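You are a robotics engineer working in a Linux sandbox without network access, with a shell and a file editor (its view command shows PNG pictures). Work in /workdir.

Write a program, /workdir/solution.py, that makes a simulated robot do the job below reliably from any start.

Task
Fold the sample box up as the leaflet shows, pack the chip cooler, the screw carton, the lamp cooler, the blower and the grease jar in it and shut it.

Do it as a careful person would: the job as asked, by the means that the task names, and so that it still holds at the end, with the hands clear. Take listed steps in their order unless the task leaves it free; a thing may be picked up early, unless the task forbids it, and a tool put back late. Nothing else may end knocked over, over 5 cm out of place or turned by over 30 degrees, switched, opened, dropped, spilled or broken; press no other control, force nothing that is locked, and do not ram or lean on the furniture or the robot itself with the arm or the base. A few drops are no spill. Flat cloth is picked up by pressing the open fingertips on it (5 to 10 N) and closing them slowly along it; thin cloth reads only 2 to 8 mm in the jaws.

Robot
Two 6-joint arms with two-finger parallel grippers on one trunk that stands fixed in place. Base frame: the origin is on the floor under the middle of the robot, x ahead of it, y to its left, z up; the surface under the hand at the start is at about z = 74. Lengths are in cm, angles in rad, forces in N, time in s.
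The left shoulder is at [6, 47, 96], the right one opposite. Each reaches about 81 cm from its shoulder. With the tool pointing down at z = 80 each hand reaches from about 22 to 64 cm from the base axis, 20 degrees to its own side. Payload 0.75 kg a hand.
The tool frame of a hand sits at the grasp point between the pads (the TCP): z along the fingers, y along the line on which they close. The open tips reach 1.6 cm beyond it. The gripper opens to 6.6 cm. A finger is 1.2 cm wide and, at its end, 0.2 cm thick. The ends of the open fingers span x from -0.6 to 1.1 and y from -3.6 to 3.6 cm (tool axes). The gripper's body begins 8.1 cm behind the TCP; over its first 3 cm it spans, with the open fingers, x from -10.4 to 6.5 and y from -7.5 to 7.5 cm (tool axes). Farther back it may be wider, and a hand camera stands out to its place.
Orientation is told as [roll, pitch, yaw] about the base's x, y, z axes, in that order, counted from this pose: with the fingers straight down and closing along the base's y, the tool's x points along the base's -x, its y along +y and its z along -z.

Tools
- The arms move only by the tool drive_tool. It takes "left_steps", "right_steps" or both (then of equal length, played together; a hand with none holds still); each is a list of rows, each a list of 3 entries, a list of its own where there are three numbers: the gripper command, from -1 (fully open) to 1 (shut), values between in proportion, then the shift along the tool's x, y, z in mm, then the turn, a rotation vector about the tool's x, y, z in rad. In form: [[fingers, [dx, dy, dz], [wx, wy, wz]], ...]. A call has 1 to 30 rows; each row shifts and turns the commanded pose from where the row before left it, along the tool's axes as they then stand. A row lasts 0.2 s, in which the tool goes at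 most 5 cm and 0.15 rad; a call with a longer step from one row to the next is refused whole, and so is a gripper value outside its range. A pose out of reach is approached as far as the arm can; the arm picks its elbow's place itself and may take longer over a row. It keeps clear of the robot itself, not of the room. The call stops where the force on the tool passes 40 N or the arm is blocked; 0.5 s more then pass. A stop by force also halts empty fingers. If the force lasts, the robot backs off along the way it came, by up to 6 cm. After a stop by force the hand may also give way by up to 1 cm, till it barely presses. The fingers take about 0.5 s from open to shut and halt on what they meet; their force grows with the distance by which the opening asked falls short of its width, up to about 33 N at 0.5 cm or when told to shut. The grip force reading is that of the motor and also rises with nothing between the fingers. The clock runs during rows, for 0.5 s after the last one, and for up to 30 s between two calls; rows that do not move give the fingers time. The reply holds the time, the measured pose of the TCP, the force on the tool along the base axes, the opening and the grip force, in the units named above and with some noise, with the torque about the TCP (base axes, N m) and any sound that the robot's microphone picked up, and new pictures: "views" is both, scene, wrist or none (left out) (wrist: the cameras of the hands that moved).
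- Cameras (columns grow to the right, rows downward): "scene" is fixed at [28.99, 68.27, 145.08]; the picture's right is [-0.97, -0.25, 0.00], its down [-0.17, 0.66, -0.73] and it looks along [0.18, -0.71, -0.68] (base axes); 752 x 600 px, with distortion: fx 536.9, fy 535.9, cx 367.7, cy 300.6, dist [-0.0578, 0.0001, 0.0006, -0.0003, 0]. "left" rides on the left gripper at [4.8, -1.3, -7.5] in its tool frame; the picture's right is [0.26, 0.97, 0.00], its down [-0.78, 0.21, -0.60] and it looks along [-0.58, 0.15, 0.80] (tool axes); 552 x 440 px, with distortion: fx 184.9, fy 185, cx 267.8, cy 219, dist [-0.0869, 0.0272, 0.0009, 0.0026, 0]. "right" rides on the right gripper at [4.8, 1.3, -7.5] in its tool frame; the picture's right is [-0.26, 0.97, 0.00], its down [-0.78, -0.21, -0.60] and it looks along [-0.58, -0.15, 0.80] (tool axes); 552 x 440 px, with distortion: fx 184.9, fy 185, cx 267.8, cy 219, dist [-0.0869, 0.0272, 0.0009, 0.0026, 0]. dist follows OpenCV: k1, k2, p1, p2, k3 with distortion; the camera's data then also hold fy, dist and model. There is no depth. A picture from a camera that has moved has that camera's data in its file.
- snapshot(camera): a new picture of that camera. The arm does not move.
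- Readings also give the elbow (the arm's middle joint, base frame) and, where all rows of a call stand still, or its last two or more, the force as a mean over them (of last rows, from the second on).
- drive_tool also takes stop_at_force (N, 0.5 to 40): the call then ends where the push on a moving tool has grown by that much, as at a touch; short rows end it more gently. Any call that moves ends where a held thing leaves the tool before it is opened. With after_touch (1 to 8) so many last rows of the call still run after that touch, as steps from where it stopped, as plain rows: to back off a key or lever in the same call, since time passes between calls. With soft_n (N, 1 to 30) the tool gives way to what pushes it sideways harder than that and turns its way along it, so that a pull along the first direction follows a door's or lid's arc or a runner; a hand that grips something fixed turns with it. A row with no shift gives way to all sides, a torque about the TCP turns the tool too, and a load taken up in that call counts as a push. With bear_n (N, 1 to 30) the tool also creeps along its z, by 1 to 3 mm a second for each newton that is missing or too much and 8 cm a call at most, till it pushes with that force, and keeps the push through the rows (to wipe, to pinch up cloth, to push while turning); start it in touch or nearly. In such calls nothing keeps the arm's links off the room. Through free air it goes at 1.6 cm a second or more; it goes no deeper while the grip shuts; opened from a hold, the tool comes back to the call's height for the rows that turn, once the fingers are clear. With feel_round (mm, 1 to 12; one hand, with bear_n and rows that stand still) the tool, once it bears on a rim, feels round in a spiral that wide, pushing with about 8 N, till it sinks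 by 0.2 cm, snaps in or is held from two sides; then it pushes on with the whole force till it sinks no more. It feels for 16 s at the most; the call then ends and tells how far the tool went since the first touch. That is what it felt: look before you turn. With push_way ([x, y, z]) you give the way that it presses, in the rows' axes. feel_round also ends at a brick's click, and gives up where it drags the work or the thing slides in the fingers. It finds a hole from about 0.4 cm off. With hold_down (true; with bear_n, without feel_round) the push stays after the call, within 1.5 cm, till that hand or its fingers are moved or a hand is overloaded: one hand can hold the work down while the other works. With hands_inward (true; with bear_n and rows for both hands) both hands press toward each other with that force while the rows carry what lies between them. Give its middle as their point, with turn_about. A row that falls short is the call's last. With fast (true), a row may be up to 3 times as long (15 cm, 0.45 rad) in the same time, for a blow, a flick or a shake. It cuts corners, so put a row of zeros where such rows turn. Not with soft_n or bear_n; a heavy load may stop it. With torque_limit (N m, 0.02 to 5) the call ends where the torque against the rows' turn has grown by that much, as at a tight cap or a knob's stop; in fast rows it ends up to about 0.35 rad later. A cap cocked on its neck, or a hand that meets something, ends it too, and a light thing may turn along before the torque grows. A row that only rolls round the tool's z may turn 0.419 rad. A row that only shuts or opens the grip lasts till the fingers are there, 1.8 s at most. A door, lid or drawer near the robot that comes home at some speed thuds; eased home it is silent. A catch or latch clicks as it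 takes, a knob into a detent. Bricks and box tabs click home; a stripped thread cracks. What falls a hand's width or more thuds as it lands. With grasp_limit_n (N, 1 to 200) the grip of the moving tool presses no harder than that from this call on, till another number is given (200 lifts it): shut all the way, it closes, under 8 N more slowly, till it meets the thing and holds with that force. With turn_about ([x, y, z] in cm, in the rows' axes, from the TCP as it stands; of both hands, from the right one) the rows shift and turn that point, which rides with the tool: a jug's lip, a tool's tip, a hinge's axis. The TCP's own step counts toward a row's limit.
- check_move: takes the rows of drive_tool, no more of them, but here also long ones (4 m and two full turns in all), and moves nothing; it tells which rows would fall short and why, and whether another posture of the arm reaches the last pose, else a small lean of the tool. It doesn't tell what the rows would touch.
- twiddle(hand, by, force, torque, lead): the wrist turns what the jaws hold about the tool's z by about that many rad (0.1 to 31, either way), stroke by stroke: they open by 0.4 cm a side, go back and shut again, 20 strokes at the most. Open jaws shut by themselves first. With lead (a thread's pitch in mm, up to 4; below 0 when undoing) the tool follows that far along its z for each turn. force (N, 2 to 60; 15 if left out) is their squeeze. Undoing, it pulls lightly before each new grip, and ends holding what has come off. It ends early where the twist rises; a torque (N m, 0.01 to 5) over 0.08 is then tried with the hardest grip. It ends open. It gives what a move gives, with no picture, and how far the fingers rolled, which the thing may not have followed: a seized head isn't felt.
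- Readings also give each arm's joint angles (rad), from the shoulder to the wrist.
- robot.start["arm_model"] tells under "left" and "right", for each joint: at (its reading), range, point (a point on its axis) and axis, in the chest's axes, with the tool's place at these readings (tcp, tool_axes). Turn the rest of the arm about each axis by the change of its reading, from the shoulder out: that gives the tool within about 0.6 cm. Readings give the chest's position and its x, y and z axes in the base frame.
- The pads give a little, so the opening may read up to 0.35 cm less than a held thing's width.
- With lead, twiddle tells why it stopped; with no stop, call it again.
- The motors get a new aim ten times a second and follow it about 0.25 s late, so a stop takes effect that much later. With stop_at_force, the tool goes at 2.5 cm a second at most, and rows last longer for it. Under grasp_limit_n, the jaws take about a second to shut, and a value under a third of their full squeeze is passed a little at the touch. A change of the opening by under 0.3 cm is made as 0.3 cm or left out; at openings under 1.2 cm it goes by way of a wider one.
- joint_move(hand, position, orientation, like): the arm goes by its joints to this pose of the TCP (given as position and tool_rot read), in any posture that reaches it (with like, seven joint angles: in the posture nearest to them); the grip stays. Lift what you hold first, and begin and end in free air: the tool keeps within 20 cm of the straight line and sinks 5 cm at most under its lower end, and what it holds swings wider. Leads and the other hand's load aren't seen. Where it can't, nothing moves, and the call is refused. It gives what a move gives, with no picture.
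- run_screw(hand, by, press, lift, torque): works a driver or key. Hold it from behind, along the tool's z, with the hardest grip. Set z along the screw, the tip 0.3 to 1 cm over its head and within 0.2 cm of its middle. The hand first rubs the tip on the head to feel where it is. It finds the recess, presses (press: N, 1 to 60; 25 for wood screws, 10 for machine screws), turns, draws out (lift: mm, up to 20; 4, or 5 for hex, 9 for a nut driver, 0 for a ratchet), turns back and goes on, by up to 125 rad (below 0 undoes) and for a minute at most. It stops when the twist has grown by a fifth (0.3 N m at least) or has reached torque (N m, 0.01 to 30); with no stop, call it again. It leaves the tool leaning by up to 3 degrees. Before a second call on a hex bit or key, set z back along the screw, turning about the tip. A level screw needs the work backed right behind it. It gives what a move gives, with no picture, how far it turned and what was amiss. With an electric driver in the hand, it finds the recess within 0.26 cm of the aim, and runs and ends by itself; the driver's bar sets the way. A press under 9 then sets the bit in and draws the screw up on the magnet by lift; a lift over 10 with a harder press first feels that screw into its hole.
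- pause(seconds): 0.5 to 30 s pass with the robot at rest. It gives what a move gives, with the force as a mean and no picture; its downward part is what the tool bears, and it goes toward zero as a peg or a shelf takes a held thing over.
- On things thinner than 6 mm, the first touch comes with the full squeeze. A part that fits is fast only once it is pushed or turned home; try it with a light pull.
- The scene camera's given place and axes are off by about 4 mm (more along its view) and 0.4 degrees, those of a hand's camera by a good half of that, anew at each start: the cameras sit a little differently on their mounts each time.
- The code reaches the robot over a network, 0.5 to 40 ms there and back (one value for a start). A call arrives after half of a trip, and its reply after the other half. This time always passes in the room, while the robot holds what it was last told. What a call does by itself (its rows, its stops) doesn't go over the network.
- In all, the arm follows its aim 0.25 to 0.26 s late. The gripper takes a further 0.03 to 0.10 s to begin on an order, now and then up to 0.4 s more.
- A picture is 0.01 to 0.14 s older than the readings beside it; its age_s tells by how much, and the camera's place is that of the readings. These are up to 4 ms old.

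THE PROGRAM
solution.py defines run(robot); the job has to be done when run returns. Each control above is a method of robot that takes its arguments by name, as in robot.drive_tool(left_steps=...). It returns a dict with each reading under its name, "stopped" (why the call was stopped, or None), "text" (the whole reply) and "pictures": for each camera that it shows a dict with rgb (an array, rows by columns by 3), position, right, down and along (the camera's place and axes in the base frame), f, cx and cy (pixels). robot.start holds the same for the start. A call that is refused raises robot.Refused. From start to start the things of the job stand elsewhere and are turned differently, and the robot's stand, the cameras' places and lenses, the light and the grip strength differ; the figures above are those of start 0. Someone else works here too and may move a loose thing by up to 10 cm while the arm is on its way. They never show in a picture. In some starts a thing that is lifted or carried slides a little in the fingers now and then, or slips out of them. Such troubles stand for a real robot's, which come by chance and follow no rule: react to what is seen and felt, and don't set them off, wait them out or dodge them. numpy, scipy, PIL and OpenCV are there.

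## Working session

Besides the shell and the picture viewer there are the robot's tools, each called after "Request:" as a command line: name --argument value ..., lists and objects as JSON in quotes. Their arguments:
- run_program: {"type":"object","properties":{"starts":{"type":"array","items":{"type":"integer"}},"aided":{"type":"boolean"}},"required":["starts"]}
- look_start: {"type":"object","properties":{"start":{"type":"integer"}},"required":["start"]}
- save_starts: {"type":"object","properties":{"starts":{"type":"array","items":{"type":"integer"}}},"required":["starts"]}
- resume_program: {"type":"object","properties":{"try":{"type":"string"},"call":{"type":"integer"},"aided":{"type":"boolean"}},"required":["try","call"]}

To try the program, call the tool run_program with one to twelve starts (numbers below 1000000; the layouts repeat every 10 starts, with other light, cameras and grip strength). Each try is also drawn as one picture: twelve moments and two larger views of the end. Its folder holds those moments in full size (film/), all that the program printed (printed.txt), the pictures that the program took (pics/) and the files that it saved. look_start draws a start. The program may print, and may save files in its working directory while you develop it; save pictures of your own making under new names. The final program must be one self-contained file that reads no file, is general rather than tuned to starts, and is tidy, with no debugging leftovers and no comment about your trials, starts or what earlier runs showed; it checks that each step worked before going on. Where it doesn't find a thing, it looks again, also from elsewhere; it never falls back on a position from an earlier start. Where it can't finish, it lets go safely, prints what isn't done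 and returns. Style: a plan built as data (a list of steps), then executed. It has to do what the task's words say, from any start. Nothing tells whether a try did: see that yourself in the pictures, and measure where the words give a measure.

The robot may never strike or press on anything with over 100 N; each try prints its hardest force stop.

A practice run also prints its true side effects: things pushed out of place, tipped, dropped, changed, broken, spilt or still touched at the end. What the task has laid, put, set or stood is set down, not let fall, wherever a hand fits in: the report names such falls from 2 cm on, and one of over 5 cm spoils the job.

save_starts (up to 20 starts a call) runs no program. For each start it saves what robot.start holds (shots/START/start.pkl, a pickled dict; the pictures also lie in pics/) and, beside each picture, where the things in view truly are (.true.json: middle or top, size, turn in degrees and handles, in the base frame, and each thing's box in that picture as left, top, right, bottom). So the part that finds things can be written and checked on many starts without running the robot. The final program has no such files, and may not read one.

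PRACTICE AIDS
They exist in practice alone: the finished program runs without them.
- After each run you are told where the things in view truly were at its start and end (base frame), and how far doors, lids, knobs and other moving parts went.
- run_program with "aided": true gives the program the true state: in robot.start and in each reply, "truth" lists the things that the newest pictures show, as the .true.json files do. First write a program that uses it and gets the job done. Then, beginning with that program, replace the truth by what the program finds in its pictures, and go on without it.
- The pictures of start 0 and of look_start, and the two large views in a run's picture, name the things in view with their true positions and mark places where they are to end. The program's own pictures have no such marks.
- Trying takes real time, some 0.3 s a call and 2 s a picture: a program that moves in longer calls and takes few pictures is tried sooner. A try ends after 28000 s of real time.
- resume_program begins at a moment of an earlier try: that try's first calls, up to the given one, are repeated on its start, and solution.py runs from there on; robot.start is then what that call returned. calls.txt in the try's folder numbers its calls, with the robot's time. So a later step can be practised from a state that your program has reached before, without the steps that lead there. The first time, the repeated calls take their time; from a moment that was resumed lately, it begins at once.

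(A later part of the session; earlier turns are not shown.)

View /tmp/m.png

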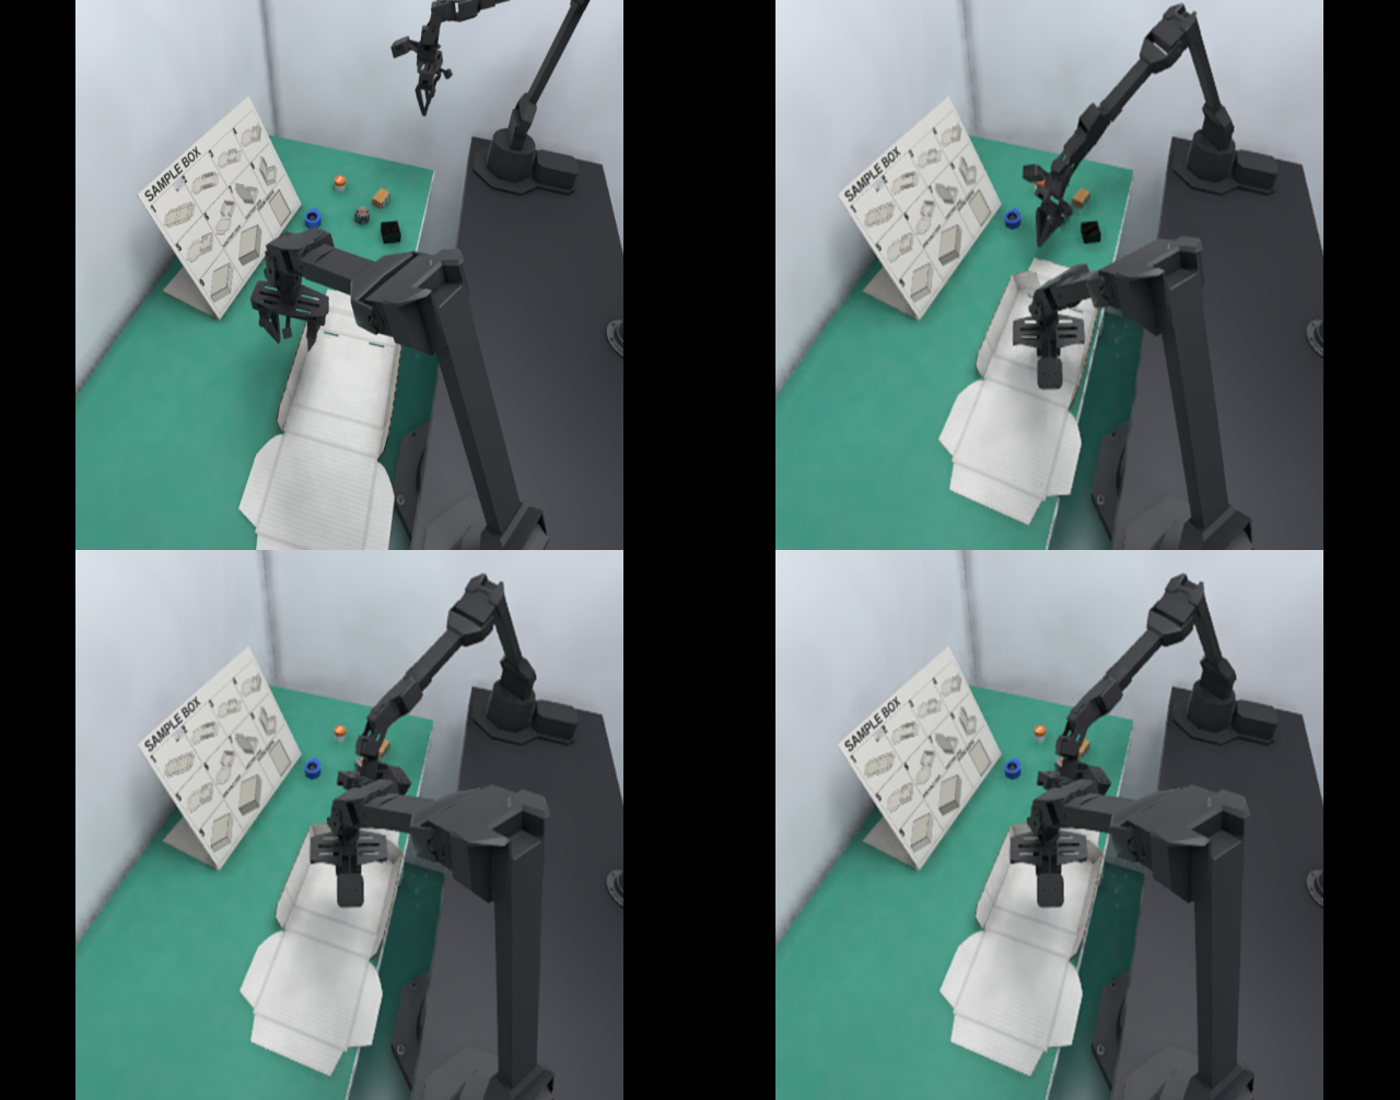

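```bash
cd /workdir/dev; cat parts.txt; wc -l *.py; cat base.py kin.py cam.py model.py
```

```text
base kin cam model arm see track room job fold walls plan
    9 an13.py
   13 an14.py
   15 an15.py
    7 an16.py
  159 arm.py
   80 base.py
   29 cam.py
   65 dbg.py
   19 dry.py
  178 fold.py
  112 job.py
   63 kin.py
   13 mk.py
   96 model.py
   13 mont.py
   29 off.py
   17 plan.py
  110 room.py
  150 see.py
  154 track.py
  185 walls.py
 1516 total
import math
import numpy as np
import cv2
from scipy.ndimage import map_coordinates
from scipy.optimize import least_squares
from scipy.spatial.distance import cdist
from scipy.spatial.transform import Rotation as Rot

R0 = np.diag([-1.0, 1.0, -1.0])
HANDS = ('left', 'right')
rad = math.radians


def unit(v):
    v = np.asarray(v, float)
    return v / np.linalg.norm(v)


def rotv(v):
    return Rot.from_rotvec(np.asarray(v, float)).as_matrix()


def logr(R):
    return Rot.from_matrix(R).as_rotvec()


def pose(R, p):
    T = np.eye(4)
    T[:3, :3] = R
    T[:3, 3] = p
    return T


def inv(T):
    return pose(T[:3, :3].T, -T[:3, :3].T @ T[:3, 3])


def xf(T, p):
    return np.asarray(p, float) @ T[:3, :3].T + T[:3, 3]


def frame(z, y):
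    z = unit(z)
    y = np.asarray(y, float)
    y = unit(y - z * (y @ z))
    return np.column_stack([np.cross(y, z), y, z])


def read_pose(r, h):
    return pose(Rot.from_euler('xyz', r[h + '_tool_rot']).as_matrix() @ R0, r[h + '_position'])


def blend(A, B, t):
    return pose(A[:3, :3] @ rotv(t * logr(A[:3, :3].T @ B[:3, :3])), A[:3, 3] * (1 - t) + B[:3, 3] * t)


def row(g, A, B):
    D = inv(A) @ B
    return [float(g), [float(v) for v in D[:3, 3] * 10], [float(v) for v in logr(D[:3, :3])]]


def nudge(x):
    """A small pose from six numbers: rotation vector, then shift."""
    return pose(rotv(x[:3]), x[3:])


def unnudge(T):
    return np.r_[logr(T[:3, :3]), T[:3, 3]]


def moved(T, shift):
    return pose(T[:3, :3], T[:3, 3] + shift)


def raised(T, h):
    return moved(T, [0, 0, h])


def backed(T, d):
    return T @ pose(np.eye(3), [0, 0, -d])
def rz(a):
    c, s = math.cos(a), math.sin(a)
    return np.array([[c, -s, 0], [s, c, 0], [0, 0, 1.0]])


def ry(a):
    c, s = math.cos(a), math.sin(a)
    return np.array([[c, 0, s], [0, 1.0, 0], [-s, 0, c]])


def wrap(a):
    return (a + math.pi) % (2 * math.pi) - math.pi


class Chain:
    """Kinematics of one arm: waist, shoulder, elbow, forearm roll, wrist pitch, wrist roll."""
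    CRANK = 0.196

    def __init__(s, start, hand):
        m = start['arm_model'][hand]
        P = np.array(m['point'])
        s.S = P[1] + [0, 0, round(start['chest position'][2], 1)]
        s.L = [np.linalg.norm(P[3] - P[1]), np.linalg.norm(P[5] - P[3]), np.linalg.norm(np.array(m['tcp']) - P[5])]
        k = math.copysign(1, m['axis'][0][2])
        s.sign = np.array([k, 1, 1, k, 1, k])
        s.range = np.sort(np.delete(np.array(m['range']), 2, 0) * s.sign[:, None], 1)

    def read(s, angles):
        return np.delete(np.array(angles), 2) * s.sign

    def links(s, q):
        Z = rz(q[0])
        E = s.S + Z @ ry(q[1] + s.CRANK)[:, 2] * s.L[0]
        F = Z @ ry(q[1] + q[2])
        W = E + F[:, 2] * s.L[1]
        G = F @ rz(q[3])
        R = G @ ry(q[4]) @ rz(q[5])
        return E, W, pose(R, W + R[:, 2] * s.L[2]), np.array([[0, 0, 1], Z[:, 1], Z[:, 1], F[:, 2], G[:, 1], R[:, 2]])

    def fk(s, q):
        return s.links(q)[2]

    def jacobian(s, q):
        E, W, T, A = s.links(q)
        return np.vstack([np.cross(A, T[:3, 3] - np.array([s.S, s.S, E, W, W, W])).T, A.T])

    def ik(s, T, near=None):
        """Joint angles for a tool pose, and by how much (cm) it lies beyond the arm's reach."""
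        w = T[:3, 3] - T[:3, 2] * s.L[2] - s.S
        az, r, d = math.atan2(w[1], w[0]), math.hypot(w[0], w[1]), np.linalg.norm(w)
        over = d - (s.L[0] + s.L[1])
        d = min(d, s.L[0] + s.L[1] - 1e-3)
        a = math.atan2(r, w[2])
        a1 = a - math.acos(np.clip((s.L[0] ** 2 + d * d - s.L[1] ** 2) / (2 * s.L[0] * d), -1, 1))
        a2 = a + math.acos(np.clip((s.L[1] ** 2 + d * d - s.L[0] ** 2) / (2 * s.L[1] * d), -1, 1))
        M = (rz(az) @ ry(a2)).T @ T[:3, :3]
        p, r1, r2 = math.acos(np.clip(M[2, 2], -1, 1)), math.atan2(M[1, 2], M[0, 2]), math.atan2(M[2, 1], -M[2, 0])
        q = np.array([az, a1 - s.CRANK, a2 - a1 + s.CRANK, r1, p, r2])
        if near is not None:
            alt = q * [1, 1, 1, 1, -1, 1] + [0, 0, 0, math.pi, 0, math.pi]
            both = [near + wrap(c - near) for c in (q, alt)]
            q = min(both, key=lambda c: np.abs(c - near).sum())
        return q, over
class Cam:
    def __init__(s, p):
        s.rgb = p.get('rgb')
        R = np.column_stack([p['right'], p['down'], p['along']])
        u, _, vt = np.linalg.svd(R)
        s.T = pose(u @ vt, p['position'])
        s.K = np.array([[p['f'], 0, p['cx']], [0, p.get('fy', p['f']), p['cy']], [0, 0, 1.0]])
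        s.d = np.array(p.get('dist', np.zeros(5)), float)

    def pix(s, Pc):
        z = np.maximum(Pc[..., 2], 1e-3)
        x, y = Pc[..., 0] / z, Pc[..., 1] / z
        r2 = np.minimum(x * x + y * y, 6.0)
        k1, k2, p1, p2, k3 = s.d
        g = 1 + r2 * (k1 + r2 * (k2 + r2 * k3))
        return np.stack([s.K[0, 0] * (x * g + 2 * p1 * x * y + p2 * (r2 + 2 * x * x)) + s.K[0, 2],
                         s.K[1, 1] * (y * g + p1 * (r2 + 2 * y * y) + 2 * p2 * x * y) + s.K[1, 2]], -1)

    def proj(s, P):
        return s.pix(xf(inv(s.T), P))

    def rays(s, uv):
        uv = np.asarray(uv, float).reshape(-1, 1, 2)
        n = cv2.undistortPointsIter(uv, s.K, s.d, None, None, (3, 30, 1e-7)).reshape(-1, 2)
        return np.c_[n, np.ones(len(n))] @ s.T[:3, :3].T

    def on_plane(s, uv, z):
        d = s.rays(uv)
        return s.T[:3, 3] + d * ((z - s.T[2, 3]) / d[:, 2])[:, None]
TABLE = 74.0
CARD = 0.28
HX, HY, WALL = 10.15, 8.65, 5.12


def mirrored(pts):
    return [(-x, y) for x, y in pts]


def whole(pts):
    return pts + mirrored(pts)[::-1]


SIDE = [(HX, -8.33), (15.27, -8.33), (15.27, 8.33), (HX, 8.33)]
EAR = [(10.45, 8.33), (15.08, 8.33), (15.08, 12.4), (14.2, 14.2), (10.45, 14.2)]
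FRONT_EAR = [(10.45, -8.33), (15.08, -8.33), (15.08, -12.5), (14.2, -14.35), (10.45, -14.35)]
WING = [(9.65, 14.35), (10.9, 14.7), (12.2, 15.8), (13.97, 19.0), (13.97, 27.7), (9.65, 29.48)]
# name: (parent, a point on the crease, the way the panel runs from it, outline on the flat blank)
PANELS = {
    'base': (None, None, None, whole([(HX, -HY), (HX, HY)])),
    'near': ('base', (-HX, 0), (-1, 0), mirrored(SIDE)),
    'far': ('base', (HX, 0), (1, 0), SIDE),
    'near_front': ('near', (0, -8.33), (0, -1), mirrored(FRONT_EAR)),
    'far_front': ('far', (0, -8.33), (0, -1), FRONT_EAR),
    'near_back': ('near', (0, 8.33), (0, 1), mirrored(EAR)),
    'far_back': ('far', (0, 8.33), (0, 1), EAR),
    'front': ('base', (0, -HY), (0, -1), whole([(10.22, -13.77), (10.22, -HY)])),
    'rim': ('front', (0, -13.77), (0, -1), whole([(9.9, -14.44), (9.9, -13.77)])),
    'inner': ('rim', (0, -14.44), (0, -1), whole([(9.75, -19.42), (9.75, -14.44)])),
    'back': ('base', (0, HY), (0, 1), whole([(HX, HY), (HX, 13.77)])),
    'lid': ('back', (0, 13.77), (0, 1), whole([(9.65, 13.77), (9.65, 30.05)])),
    'near_wing': ('lid', (-9.65, 0), (-1, 0), mirrored(WING)),
    'far_wing': ('lid', (9.65, 0), (1, 0), WING),
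    'tuck': ('lid', (0, 30.05), (0, 1), whole([(9.15, 30.05), (8.0, 34.35)])),
}
NAMES = list(PANELS)
IX = {n: i for i, n in enumerate(NAMES)}
SLOT = [(3.8, -8.2), (7.4, -8.2), (7.4, -7.78), (3.8, -7.78)]


def outline(name):
    P = np.array(PANELS[name][3], float)
    Q = np.roll(P, -1, 0)
    return P if np.sum(P[:, 0] * Q[:, 1] - P[:, 1] * Q[:, 0]) > 0 else P[::-1]


OUTLINES = [outline(n) for n in NAMES]


def panel_frames(B, q):
    """Where each panel's flat coordinates lie, for base pose B and crease angles q (degrees)."""
    F = [B]
    for i, n in enumerate(NAMES[1:], 1):
        parent, p, d, _ = PANELS[n]
        a = rad(q[i])
        c, s = math.cos(a), math.sin(a)
        u, w = np.array([d[0], d[1], 0.0]), np.array([0, 0, 1.0])
        R = np.eye(3) + (c - 1) * (np.outer(u, u) + np.outer(w, w)) + s * (np.outer(w, u) - np.outer(u, w))
        p = np.array([p[0], p[1], 0.0])
        F.append(F[IX[parent]] @ pose(R, p - R @ p))
    return np.array(F)


def edge_samples(gap=0.6):
    """Points on the cut edges (kind 0) and creases (kind 1): panel, x, y, outward x, y, kind."""
    out = []
    for i, P in enumerate(OUTLINES):
        for a, b in zip(P, np.roll(P, -1, 0)):
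            L = np.linalg.norm(b - a)
            t = (b - a) / L
            n = np.array([t[1], -t[0]])
            k = max(1, int(L / gap))
            for f in (np.arange(k) + 0.5) / k:
                p = a + f * (b - a)
                other = [j for j, Q in enumerate(OUTLINES) if j != i and within(Q, (p + 0.03 * n)[None])[0]]
                if NAMES[i] == 'inner' and n[1] < -0.9 and 3.95 < abs(p[0]) < 7.3:
                    p = p + 0.3 * n
                out.append([i, *p, *n, other[0] if other else -1])
    for sx in (1, -1):
        for x in np.arange(4.05, 7.2, 0.5):
            out += [[0, sx * x, SLOT[0][1], 0, 1, -1], [0, sx * x, SLOT[2][1], 0, -1, -1]]
        out += [[0, sx * SLOT[0][0], -7.97, sx, 0, -1], [0, sx * SLOT[1][0], -7.97, -sx, 0, -1]]
    return np.array(out)


def within(P, pts, margin=0.0):
    E = np.roll(P, -1, 0) - P
    N = np.c_[E[:, 1], -E[:, 0]] / np.linalg.norm(E, axis=1)[:, None]
    return np.all(pts @ N.T - np.sum(N * P, 1) < margin, axis=1)


EDGES = edge_samples()


def box_pose(x, y, yaw):
    return pose(rotv([0, 0, rad(yaw)]), [x, y, TABLE + CARD / 2])
```

```bash
cd /workdir/dev; cat arm.py room.py job.py
```

```text
TIP = np.array([0.38, 0.0, 1.6])
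OPEN = 6.6


class Arm:
    """One arm: follows paths given for its true pose, allowing for sag, friction and calibration."""
    SAG = np.array([0, 5.1, 2.4, 2.4, 2.8, 0]) * 1e-3
    DRAG = np.array([2.7, 6.8, 2.5, 4.0, 3.5, 3.0]) * 1e-3
    STIFF = np.array([45.0, 250, 220, 10, 37, 10])
    LOAD_DRAG = np.array([0, 2.7, 2.8, 0, 2.0, 0]) * 1e-3

    def __init__(s, start, hand):
        s.hand, s.chain = hand, Chain(start, hand)
        s.side = 1 if s.chain.S[1] > 0 else -1
        s.offsets, s.shift, s.mount = np.zeros(6), np.zeros(3), np.eye(4)
        s.width, s.push, s.finger = OPEN, np.zeros(3), 0
        s.bias, s.unsure = np.zeros((2, 6)), True
        s.update(start)
        s.cmd, s.q_aim, s.way = s.read.copy(), s.q.copy(), np.zeros(6)

    def update(s, r):
        s.read = read_pose(r, s.hand)
        s.q = s.chain.ik(s.read, s.chain.read(r[s.hand + '_joint angles']))[0]
        s.gap, s.force = r[s.hand + '_grip_width'], np.array(r[s.hand + '_force'])

    def true(s, q):
        T = s.chain.fk(q + s.offsets)
        T[:3, 3] += s.shift
        return T

    def joints(s, T, near):
        q, over = s.chain.ik(pose(T[:3, :3], T[:3, 3] - s.shift), near)
        return q - s.offsets, over

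    @property
    def now(s):
        return s.true(s.q)

    @property
    def aim(s):
        return s.true(s.q_aim)

    def weight(s, q):
        E, W, T, A = s.chain.links(q)
        u, f, z = (E - s.chain.S) / s.chain.L[0], (W - E) / s.chain.L[1], T[:3, 2] - 0.4 * T[:3, 0]
        arms = np.array([z, 3.7 * u + 2.1 * f + z, 2.1 * f + z, z, z, z])
        return np.sum(A * np.cross(arms, [0, 0, -1.0]), 1)

    def lag(s, q, way):
        g = s.weight(q)
        learnt = s.bias[0] * (1 + way) / 2 + s.bias[1] * (1 - way) / 2
        return s.SAG * g - way * (s.DRAG + s.LOAD_DRAG * np.abs(g)) + learnt

    def give(s, q, F, gap):
        """How far the joints give under a force at the fingertip that touches."""
        J, tip = s.chain.jacobian(q), s.chain.fk(q)[:3, :3] @ (TIP + [0, s.finger * gap / 2, 0])
        return (J[:3].T @ F + J[3:].T @ np.cross(tip, F)) / 100 / s.STIFF

    def rows(s, poses, widths, pushes):
        out, at = [], s.q_aim
        for T, w, F in zip(poses, widths, pushes):
            q, _ = s.joints(T, s.q_aim)
            moved = np.abs(q - at) > 0.0015
            s.way = np.where(moved, np.sign(q - at), s.way)
            at = np.where(moved, q, at)
            relief = 1 - np.array([0, 0.5, 0, 0, 0, 0]) * min(1.0, -F[2] / 12)
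            C = s.chain.fk(q - s.lag(q, s.way * relief) + s.give(q, F, w or s.gap))
            out.append((float(np.clip(1 - 2 * w / OPEN, -1, 1)), C))
            s.q_aim, s.width, s.push = q, w, F
        return out

    def learn(s):
        miss = np.clip(s.q - s.q_aim, -0.012, 0.012)
        s.bias[0] += 0.15 * miss * (s.way > 0) * [1, 1, 1, 0, 1, 0]
        s.bias[1] += 0.15 * miss * (s.way < 0) * [1, 1, 1, 0, 1, 0]


def span(A, B, speed):
    """Rows needed from A to B at this speed (cm a row)."""
    D = inv(A) @ B
    return max(np.linalg.norm(D[:3, 3]) / speed, np.linalg.norm(logr(D[:3, :3])) / min(0.11, 0.08 * speed))


class Rig:
    def __init__(s, robot):
        s.robot, s.last = robot, robot.start
        s.arms = {h: Arm(robot.start, h) for h in HANDS}
        s.left, s.right = s.arms['left'], s.arms['right']
        s.sounds = []

    def move(s, paths, speed=2.0, width=None, push=None, free=False, views=None, rest=0, **options):
        """Takes one or both hands through their lists of poses (of equal length) together."""
        paths = {a: [a.aim] + list(p if isinstance(p, list) else [p]) for a, p in paths.items()}
        count, times = len(next(iter(paths.values()))), []
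        for k in range(count - 1):
            n = max(1, math.ceil(max(span(p[k], p[k + 1], speed) for p in paths.values()) - 1e-6))
            times += [(k, (i + 1) / n) for i in range(n)]
        goals, shares = {}, np.minimum(1, np.arange(1, len(times) + rest + 1) / len(times))
        times += times[-1:] * rest
        for a, p in paths.items():
            w = [a.width] + list(width) if np.ndim(width) else [a.width if width is None else width] * count
            F = np.asarray((push or {}).get(a, a.push), float)
            goals[a] = a.rows([blend(p[k], p[k + 1], t) for k, t in times], [w[k] + t * (w[k + 1] - w[k]) for k, t in times],
                              [a.push + t * (F - a.push) for t in shares])
        steps, ends = {a: [] for a in goals}, {a: [a.cmd] for a in goals}
        for k in range(len(next(iter(goals.values())))):
            D = [inv(ends[a][-1]) @ g[k][1] for a, g in goals.items()]
            n = max(1, math.ceil(max(max(np.linalg.norm(d[:3, 3]) / 4.9, np.linalg.norm(logr(d[:3, :3])) / 0.147) for d in D)))
            for a, g in goals.items():
                A = ends[a][-1]
                for i in range(n):
                    B = blend(A, g[k][1], (i + 1) / n)
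                    steps[a].append(row(g[k][0], ends[a][-1], B))
                    ends[a].append(B)
        total = len(next(iter(steps.values())))
        for i in range(0, total, 30):
            call = {a.hand + '_steps': rows[i:i + 30] for a, rows in steps.items()}
            if views and i + 30 >= total:
                call['views'] = views
            r = s.take(s.robot.drive_tool(**call, **options))
            if r['stopped']:
                for a in paths:
                    a.cmd, a.q_aim, a.way, a.push, a.width = a.read.copy(), a.q.copy(), np.zeros(6), np.zeros(3), a.gap
                    a.unsure = True
                return r
            for a in paths:
                a.cmd = ends[a][min(i + 30, total)]
                short = [v for k, v in r.items() if k.startswith(a.hand + ' hand out of reach')]
                if short:
                    print('SHORT', short)
                    s.settle(a)
                    return r
        if free:
            for a in paths:
                a.learn()
        return r

    def settle(s, a):
        """Pins down the commanded pose, which the readings only trail."""
        e = Rot.from_matrix(a.read[:3, :3] @ R0).as_euler('xyz')
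        a.cmd = a.read.copy()
        s.take(s.robot.joint_move(hand=a.hand, position=[float(v) for v in a.cmd[:3, 3]], orientation=[float(v) for v in e]))
        a.q_aim, a.way, a.push, a.unsure = a.q.copy(), np.zeros(6), np.zeros(3), False

    def take(s, r):
        s.last = r
        for a in s.arms.values():
            a.update(r)
        s.sounds += [line for line in r['text'].split('\n') if 'sound' in line]
        return r


def tip_pose(R, p, tip=TIP):
    return pose(R, np.asarray(p, float) - R @ tip)


def lean(az, tilt):
    az, tilt = rad(az), rad(tilt)
    return np.array([math.sin(tilt) * math.cos(az), math.sin(tilt) * math.sin(az), -math.cos(tilt)])
STAND_X, STAND_Z, TABLE_EDGE, LEAFLET_X = 18.3, 83.3, 28.3, 66.0


def hand_boxes(side):
    """The hand behind its fingers as boxes in the tool frame: rail, camera, drive housing, wrist."""
    return np.array([[[-2.5, -7.5, -9.5], [2.0, 7.5, -7.0]],
                     [[2.0, -1.4 * side - 1, -9.0], [6.4, -1.4 * side + 1, -6.8]],
                     [[-11.5, -2.3, -12.5], [-2.0, 2.3, -8.5]],
                     [[-3.0, -3.2, -22.0], [3.0, 3.2, -9.5]]])


def hand_points(side):
    return np.array([lo + (hi - lo) * np.array(k) / 2 for lo, hi in hand_boxes(side) for k in np.ndindex(3, 3, 3)])


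def body_gap(T, side, P):
    """How far points stay from the hand's body."""
    Q = xf(inv(T), P)[:, None]
    lo, hi = hand_boxes(side).transpose(1, 0, 2)
    return np.linalg.norm(np.maximum(np.maximum(lo - Q, Q - hi), 0), axis=2).min()


def finger_gap(T, gap, P):
    """About how far points stay from the fingers; below zero they are inside one."""
    x, y, z = xf(inv(T), P).T
    back = 1.6 - z
    return np.max([-back, back - 9, gap / 2 - np.abs(y), 0.94 * (np.abs(y) - gap / 2 - np.minimum(0.2 + 0.36 * back, 2.4)),
                   0.96 * (np.abs(x - 0.38) - np.minimum(0.53 + 0.3 * back, 2.5))], 0).min()


def panel_points(pitch=1.0):
    out = [np.c_[EDGES[:, :3]]]
    for i, P in enumerate(OUTLINES):
        G = np.stack(np.meshgrid(*[np.arange(a + pitch / 2, b, pitch) for a, b in zip(P.min(0), P.max(0))]), -1).reshape(-1, 2)
        G = G[within(P, G)]
        out.append(np.c_[np.full(len(G), i), G])
    return np.vstack(out)


SKIN = panel_points()


def skin(F, without=()):
    """Points all over the box for panel frames F, leaving out the named panels."""
    S = SKIN[~np.isin(SKIN[:, 0], [IX[n] for n in without])]
    M = F[S[:, 0].astype(int)]
    return M[:, :3, 0] * S[:, 1:2] + M[:, :3, 1] * S[:, 2:3] + M[:, :3, 3]


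def short_of(value, wanted, unit=1.0):
    return max(0.0, (wanted - value) / unit) ** 2


def strain(arm, T, things=None):
    """How awkward a pose is for an arm: about 1 for each limit that it comes near."""
    q, over = arm.joints(T, None)
    P = xf(T, hand_points(arm.side))
    cost = short_of(-over, 9, 3) + short_of(q[4], 0.4, 0.15) + short_of(1.9, q[4], 0.15) + short_of(1.1, q[1], 0.07)
    cost += short_of(2.7, abs(q[5]), 0.2) + short_of(1.6, abs(q[3]), 0.6) + short_of(room_gap(P), 2.5, 1)
    if things is not None:
        cost += short_of(body_gap(T, arm.side, things), 2, 1)
    return cost


def effort(arm, poses, things=None):
    """The mean strain along a path, and much more where a wrist joint would have to pass its end."""
    turns = np.diff([arm.joints(T, None)[0] for T in poses], axis=0)
    return np.mean([strain(arm, T, things) for T in poses]) + 20 * np.any(np.abs(turns) > 3.0)


def room_gap(P):
    """How far points stay from the table, the robot's stand and the leaflet."""
    x, y, z = P.T
    leaflet = np.maximum(np.abs(y) - 23, 0.9 * (LEAFLET_X + 0.4 * (z - TABLE) - x))
    return np.min([z - TABLE, np.maximum(x - STAND_X, z - STAND_Z), leaflet])


def arm_line(arm, q):
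    """Points along the forearm and the hand."""
    E, W, T, _ = arm.chain.links(q + arm.offsets)
    return np.vstack([np.linspace(E, W, 8), np.linspace(W, xf(T, [0, 0, -9]), 4)[1:]])


def crowding(arm, T, other, poses):
    """About 1 where an arm at this pose comes too near the other arm at any of its poses."""
    swept = np.vstack([np.vstack([xf(P, hand_points(other.side)), arm_line(other, other.joints(P, None)[0])]) for P in poses])
    return short_of(body_gap(T, arm.side, swept), 5, 1.5) + short_of(cdist(arm_line(arm, arm.joints(T, None)[0]), swept).min(), 10, 2)


def clearance(arm, q, gap, things, other):
    """The least distance of an arm from the room, the given points and the other arm."""
    T, line = arm.true(q), arm_line(arm, q)
    P = xf(T, np.vstack([hand_points(arm.side), [[0.38, y * gap / 2, 1.6] for y in (-1, 1)]]))
    Q = np.vstack([xf(other.aim, hand_points(other.side)), other.aim[:3, 3]])
    far = arm_line(other, other.q_aim)
    return min(room_gap(P), body_gap(T, arm.side, things), finger_gap(T, gap, things), cdist(line[:8], things).min() - 4,
               body_gap(T, arm.side, Q) - 2, body_gap(T, arm.side, far) - 5, cdist(line, far).min() - 10)


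def crease(F, name, at):
    """Frame on a crease: x runs out along the flat flap, z is the normal of the panel it hangs on."""
    parent, p, d, _ = PANELS[name]
    return F[IX[parent]] @ pose(rz(math.atan2(d[1], d[0])), (p[0], at, 0) if d[0] else (at, p[1], 0))


def astride(H, u, w, lean, gap, flip, finger=-1):
    """Tool pose with the jaws across a crease, leaning inward, the inner (-1) or outer (1) fingertip at (u, w)."""
    R = ry(-rad(lean)) @ frame([0, 0, -1], [flip, 0, 0])
    w += 0.2 * max(0.0, -finger * math.sin(rad(lean)))
    return H @ tip_pose(R, [u, 0, w], TIP + [0, finger * flip * gap / 2, 0])
class Failed(Exception):
    pass


class Bench:
    """The robot at its table: getting about, calibrating and keeping track of the box."""

    def __init__(s, robot):
        s.rig = Rig(robot)
        s.left, s.right = s.rig.left, s.rig.right
        s.box, s.scene, s.loose = None, None, np.array([[0, 0, 0.0]])

    def other(s, arm):
        return s.right if arm is s.left else s.left

    def things(s, without=()):
        return np.vstack([skin(s.box.frames(), without), s.loose]) if s.box else s.loose

    def go(s, arm, goal, width=None, margin=1.5, **options):
        """Takes a hand to a pose through free air, by way of higher poses where the direct way isn't clear."""
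        if arm.unsure:
            s.rig.settle(arm)
        things, start, best = s.things(), arm.aim, (-np.inf, None)
        gaps = {arm.width, arm.width if width is None else width}
        inward = unit(arm.chain.S - start[:3, 3]) * [1, 1, 0]
        for h, back in ((0, 0), (5, 0), (10, 0), (16, 0), (10, 10), (20, 12)):
            via = [pose(T[:3, :3], raised(T, h)[:3, 3] + back * inward) for T in (start, goal)] if h else []
            q = [arm.q_aim] + [arm.joints(T, None)[0] for T in via + [goal]]
            path = []
            for a, b in zip(q, q[1:]):
                n = 1 + int(span(arm.true(a), arm.true(b), 4.0) + 2 * np.abs(b - a).max())
                path += list(np.linspace(a, b, n + 1)[1:])
            room = [min(clearance(arm, c, g, things, s.other(arm)) for g in gaps) for c in path]
            worth = min(room) - min(margin, room[-1] - 0.1, clearance(arm, q[0], arm.width, things, s.other(arm)) - 0.1)
            if worth > best[0]:
                best = worth, path
            if worth >= 0:
                break
        if best[0] < -0.5:
            note('tight way', round(best[0], 1))
        return s.rig.move({arm: [arm.true(c) for c in best[1]]}, **{'speed': 4.0, 'free': True, 'width': width, **options})

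    def park(s, arm, **options):
        return s.go(arm, tip_pose(frame(lean(0, 0), [0, 1, 0]), [33, 44 * arm.side, 96]), **options)

    def view(s, camera):
        """A picture from a hand's camera or the scene's, placed as calibrated."""
        arm = s.rig.arms.get(camera)
        view = View(s.rig.robot.snapshot(camera=camera)['pictures'][camera], arm)
        if arm:
            view.T = arm.now @ view.seat @ arm.mount
        elif s.scene is not None:
            view.T = s.scene
        return view

    def survey_poses(s, arm, count):
        """Easy poses over the blank that differ as much as may be in their joint angles."""
        rng, options = np.random.default_rng(1), []
        for p in rng.uniform([-12, 5 * arm.side - 13, 6, -180, 0, -180], [12, 5 * arm.side + 13 + 8 * (arm.side > 0), 12, 180, 40, 180], (700, 6)):
            T = tip_pose(frame(lean(p[3], p[4]), lean(p[5], 90)), xf(s.box.pose, p[:3]))
            ahead = units(xf(inv(T), xf(s.box.pose, FLAT)) - [4.8, 0, -7.5])
            if strain(arm, T) < 0.4 and np.sum((ahead[:, 2] > 0.6) & (ahead[:, 0] > -0.55)) > 80:
                options.append((T, arm.joints(T, None)[0] * [3, 3, 3, 1.5, 2, 1]))
        chosen = [options[0]]
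        while len(chosen) < count:
            chosen.append(max(options, key=lambda o: min(np.linalg.norm(o[1] - c[1]) for c in chosen)))
        return [T for T, q in sorted(chosen, key=lambda o: o[1][5])]

    def survey(s):
        """Finds the flat blank and, by looking at it from many poses, how the arms differ from their readings."""
        for arm in (s.left, s.right):
            s.park(arm, width=OPEN)
        for attempt in range(4):
            s.scene, s.box = None, None
            scene = s.view('scene')
            s.box = Box(find_blank(scene))
            first = sight_blank(scene, s.box.pose, 0.005)
            if not first:
                continue
            sights, fingers = [(scene, *first)], []
            for arm in (s.right, s.left):
                views = []
                for T in s.survey_poses(arm, 8):
                    s.go(arm, T, margin=3, rest=1)
                    views.append(s.view(arm.hand))
                    seen = sight_blank(views[-1], s.box.pose, 0.1)
                    sights += [(views[-1], *seen)] if seen else []
                fingers.append((views[0], sight_fingers(views)))
                s.park(arm)
            last = sight_blank(s.view('scene'), s.box.pose, 0.005)
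            still = last and np.abs(xf(last[0] @ inv(first[0]), FLAT) - FLAT)[:, :2].max() < 0.4
            note('survey', [sum(v.arm is a for v, *_ in sights) for a in (s.left, s.right)], still)
            if still and all(sum(v.arm is a for v, *_ in sights) >= 5 for a in (s.left, s.right)):
                s.box = Box(calibrate([s.left, s.right], sights, fingers, s.box.state[:3]))
                s.scene = s.box.pose @ first[0]
                return
        raise Failed('the flat box was not found')

    def look(s, *arms, slid=1.0):
        """Updates the box's place and angles from the scene's camera and those of the given hands."""
        sights = [Sight(s.view(c)) for c in ['scene'] + [a.hand for a in arms]]
        before, tries = (s.box.state.copy(), s.box.doubt.copy()), []
        for doubt, shift in [(slid, (0, 0))] + [(3.0, (x, y)) for x in (0, -6, 6) for y in (0, -6, 6)]:
            s.box.state, s.box.doubt = before[0].copy(), before[1].copy()
            s.box.state[:2] += shift
            count, share = s.box.fit(sights, doubt)
            tries.append((count, share, s.box.state, s.box.doubt))
            if share > 0.75 and count > 120:
                break
        count, share, s.box.state, s.box.doubt = max(tries, key=lambda t: t[0])
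        seen(s, sights, count, share, len(tries))
        return share
```

```bash
cd /workdir/dev; cat fold.py
```

```text
# flap: (its width, the stretch of its crease where the free edge runs straight)
FLAPS = {'near': (WALL, -6.5, 6.5), 'far': (WALL, -6.5, 6.5), 'near_wing': (4.32, 20.0, 26.5), 'far_wing': (4.32, 20.0, 26.5),
         'tuck': (4.3, -6.5, 6.5), 'near_back': (5.87, -12.5, -12.5), 'far_back': (5.87, 12.5, 12.5)}
EAR_WIDTH = 4.93
FLIPS = (1, -1)
UPRIGHT, LEAN, PRESS = -2.5, 39.5, 23
FLOOR = CARD / 2


def gap_for(width, angle, u, lean):
    """The opening at which jaws astride a crease hold its flap at this angle."""
    a, p = rad(angle), rad(lean)
    along, normal, closing = np.array([[math.cos(a), math.sin(a)], [math.sin(a), -math.cos(a)], [math.cos(p), math.sin(p)]])
    tip = np.array([u, FLOOR + 0.2 * max(0.0, closing[1])])
    if angle < 90 + lean:
        return (width * along + CARD / 2 * normal - tip) @ closing
    return (CARD / 2 - tip @ normal) / (closing @ normal)


def bend_for(rest):
    """How far a crease has to be bent so that it springs back to this angle."""
    return 15 + rest / 0.6


def rest_after(bend):
    return 0.6 * (bend - 15)


class Folder(Bench):
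    """Folds the flaps that one hand can manage, and moves the box to where that hand works well."""

    def stance(s, arm, name, spots, stations):
        """At which spot along a crease, and which way round, the jaws best go through these (u, lean, gap) stations."""
        F, things = s.box.frames(), s.things([name] + [n for n in NAMES if PANELS[n][0] == name])

        def cost(at, flip):
            H = crease(F, name, at)
            return sum(strain(arm, astride(H, u, 0.1, lean, gap, flip), things) for u, lean, gap in stations) + \
                0.01 * (at - np.mean(spots)) ** 2 + 0.03 * abs(arm.joints(astride(H, 0, 0, 0, OPEN, flip), None)[0][5] - arm.q[5])
        at, flip = min(((at, flip) for at in spots for flip in FLIPS), key=lambda c: cost(*c))
        note('stance', name, round(at, 1), flip, round(cost(at, flip), 1))
        return at, flip

    def purchase(s, name, stroke):
        """What to take a side by, as (flap, width, spots): lying flat on the table, its own edge gives a finger too little hold."""
        ear, (width, lo, hi) = name + '_back', FLAPS[name]
        if s.box[name] > 5:
            return name, width, np.linspace(lo, hi, 7)
        jut, at = min((xf(crease(s.box.frames(), name, at), [width, 0, 0])[0], at) for at in (lo, hi))
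        if jut < TABLE_EDGE + 0.5 and stroke % 4 == 0:
            return name, width, [at]
        return (name, EAR_WIDTH, [10.4]) if s.box[ear] > 7 else (ear, FLAPS[ear][0], FLAPS[ear][1:2])

    def fold_side(s, name, rest, place=None):
        """Bends a side up, stroke by stroke, until it stays at the wanted angle."""
        arm, extra = s.left, 0
        for stroke in range(16):
            if s.box[name] > rest - 2:
                return
            if place and (np.abs(s.box.state[:3] - place) > [3, 3, 7]).any():
                s.carry(place)
            flap, width, spots = s.purchase(name, stroke)
            at, flip = s.stance(arm, flap, spots, [(-1.5, UPRIGHT, OPEN), (-1.5, LEAN, 5)])
            s.go(arm, astride(crease(s.box.frames(), flap, at), -3, 9, 0, OPEN, flip), width=OPEN, rest=1)
            s.look(arm)
            angle, H, bend = max(0.0, s.box[flap]), crease(s.box.frames(), flap, at), bend_for(rest) + extra if flap == name else 28
            if angle < 40:
                reached = s.lift_stroke(arm, H, flip, width, angle, bend + 4)
            else:
                reached = s.over_stroke(arm, H, flip, width, angle, bend)
            s.let_go(arm, H, flip)
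            s.box.expect(flap, max(angle, rest_after(reached)), 12)
            s.look(arm)
            extra += (rest - s.box[name]) / 0.6 * (reached >= bend_for(rest))
        raise Failed(f'the {name} side does not stay up')

    def pin(s, arm, H, flip, u, snug=0.0):
        """Sets the open jaws down astride a flap and presses the card on the table inside its crease."""
        s.rig.move({arm: astride(H, u + snug, 1.0, UPRIGHT, OPEN, flip)}, free=True)
        s.rig.move({arm: [astride(H, x, FLOOR + 0.05, UPRIGHT, OPEN, flip) for x in (u + snug, u)]}, speed=0.4)
        arm.finger = -flip
        return not s.rig.move({arm: [astride(H, u, 0.1, UPRIGHT, OPEN, flip)] * 2}, push={arm: [0, 0, -PRESS]})['stopped']

    def lift_stroke(s, arm, H, flip, width, angle, bend):
        """The outer finger takes a low flap's edge up by friction as the hand leans; returns the bend reached."""
        u, reached = gap_for(width, angle, 0, 0) - 0.2 - OPEN, angle
        if not s.pin(arm, H, flip, u, snug=0.6):
            return reached
        s.rig.move({arm: astride(H, u, 0.1, UPRIGHT, OPEN - 0.1, flip)}, width=0, grasp_limit_n=8 if angle < 4 else 7)
        u = gap_for(width, angle, 0, 0) - arm.gap
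        leans = np.linspace(UPRIGHT, LEAN, 43)
        hold = width * np.sin(rad(angle - UPRIGHT)) + u * np.sin(rad(UPRIGHT))
        angles = leans + np.degrees(np.arcsin(np.clip((hold - u * np.sin(np.radians(leans))) / width, -1, 1)))
        stations = [(a, p, gap_for(width, a, u, p)) for a, p in zip(angles, leans) if a < bend + 1]
        for part in np.array_split(np.array(stations), 2):
            r = s.rig.move({arm: [astride(H, u, 0.1, p, g, flip) for a, p, g in part[::-5][::-1]]}, speed=1.2)
            tell(s, arm, H, flip, f'lift {np.round(part[-1],1)}')
            if r['stopped'] or arm.gap < part[-1, 2] - 1:
                return (reached + part[-1, 0]) / 2
            reached = part[-1, 0]
        return reached

    def over_stroke(s, arm, H, flip, width, angle, bend):
        """The closing jaws take a raised flap on over the pinning fingertip; returns the bend reached."""
        u = max(gap_for(width, angle, 0, 0) + 0.4 - OPEN, -0.95 * width, np.interp(bend, [150, 172], [-3.2, -4.4]))
        bend = min(bend, np.interp(-u, [2.0, 3.8], [135, 172]))
        if not s.pin(arm, H, flip, u):
            return angle
        angles = np.linspace(angle, bend, 2 + int((bend - angle) / 7))[1:]
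        leans = np.interp(angles, [angle, max(angle + 10, 75), 150], [UPRIGHT, 5, LEAN])
        gaps = [min(OPEN, gap_for(width, a, u, p)) for a, p in zip(angles, leans)]
        r = s.rig.move({arm: [astride(H, u, 0.1, p, g, flip) for p, g in zip(leans, gaps)]}, width=gaps, speed=1.6,
                       push={arm: [0, 0, -16]}, grasp_limit_n=200, rest=1)
        tell(s, arm, H, flip, f'over {bend:.0f} u{u:.1f} want gap {gaps[-1]:.2f}')
        return (angle + bend) / 2 if r['stopped'] else bend

    def let_go(s, arm, H, flip):
        """Opens the jaws and rights the hand about the pinning fingertip, then lifts it off."""
        T = inv(H) @ arm.now
        u, lean = xf(T, [TIP[0], -flip * arm.gap / 2, TIP[2]])[0], math.degrees(math.atan2(T[0, 2], -T[2, 2]))
        s.rig.move({arm: astride(H, u, 0.1, lean, arm.gap, flip)}, push={arm: [0, 0, -10]})
        arm.width, gaps, leans = arm.gap, np.linspace(arm.gap, OPEN, 4)[1:], np.linspace(lean, 0, 4)[1:]
        s.rig.move({arm: [astride(H, u, 0.1, p, g, flip) for p, g in zip(leans, gaps)]}, width=gaps, grasp_limit_n=200)
        s.rig.move({arm: arm.aim}, push={arm: [0, 0, 0]})
        arm.finger = 0
        s.rig.move({arm: [astride(H, u, w, 0, OPEN, flip) for w in (2, 8)]}, speed=2.5, rest=1)

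    def wall_grip(s, name, at, flip, slant, angle=None, depth=1.9):
        """Tool pose with the jaws on either face of a side that stands at an angle, slanting along it."""
        lean = np.clip(s.box[name] - 60, -25, 0) if angle is None else angle - 90
        R = ry(-rad(lean)) @ rotv([rad(slant), 0, 0]) @ frame([0, 0, -1], [flip, 0, 0])
        return crease(s.box.frames(), name, at) @ tip_pose(R, (depth + 0.01 * abs(slant)) * ry(-rad(lean))[:, 2])

    def handles(s, *names):
        return [(n, at, flip, slant) for n in names if s.box[n] > 24 for at in (-4.5, -2, 0, 2, 4.5) for flip in FLIPS for slant in (-24, -12, 0, 12, 24)]

    def take_side(s, names, cost=lambda handle, T: 0.0):
        """Pinches one of the named sides with the left hand, in the way that costs least."""
        arm, things = s.left, s.things(names)

        def total(handle):
            T = s.wall_grip(*handle)
            return strain(arm, T, things) + crowding(arm, T, s.right, [s.right.aim]) + 0.02 * handle[1] ** 2 + (handle[3] / 30) ** 2 + cost(handle, T)
        best = min(s.handles(*names), key=total)
        note('take', best, round(total(best), 1))
        s.go(arm, backed(s.wall_grip(*best), 7), width=OPEN, rest=1)
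        s.look(arm)
        T = s.wall_grip(*best)
        s.rig.move({arm: T}, speed=1.5)
        s.rig.move({arm: [T] * 6}, width=np.linspace(5.5, 0, 6), grasp_limit_n=200, rest=1)
        where(s, arm, 'took')
        s.box.expect(best[0], max(s.box[best[0]], rest_after(65)), 8)
        return best, T

    def leave_side(s, T):
        s.rig.move({s.left: T}, width=5, rest=1)
        s.rig.move({s.left: backed(T, 7)}, width=OPEN, rest=1)

    def carry(s, place):
        """Takes the box by a standing side and draws it over the table to a place."""
        arm = s.left

        def cost(handle, T):
            return 2 * effort(arm, [T, box_pose(*place) @ inv(s.box.pose) @ T])
        for attempt in range(3 if s.handles('near', 'far') else 0):
            if (np.abs(s.box.state[:3] - place) < [1.5, 1.5, 4]).all():
                return True
            _, T = s.take_side(['near', 'far'], cost)
            goal = box_pose(*place) @ inv(s.box.pose) @ T
            s.rig.move({arm: [raised(T, 0.5), raised(goal, 0.5), goal]}, speed=2.0, rest=1)
            s.leave_side(goal)
            s.box.state[:3] = place
            s.look(arm, slid=2.0)
        return (np.abs(s.box.state[:3] - place) < [3, 3, 6]).all()

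    def move_box(s, place):
        if not s.carry(place):
            raise Failed('the box could not be moved to where the hands reach it')
```

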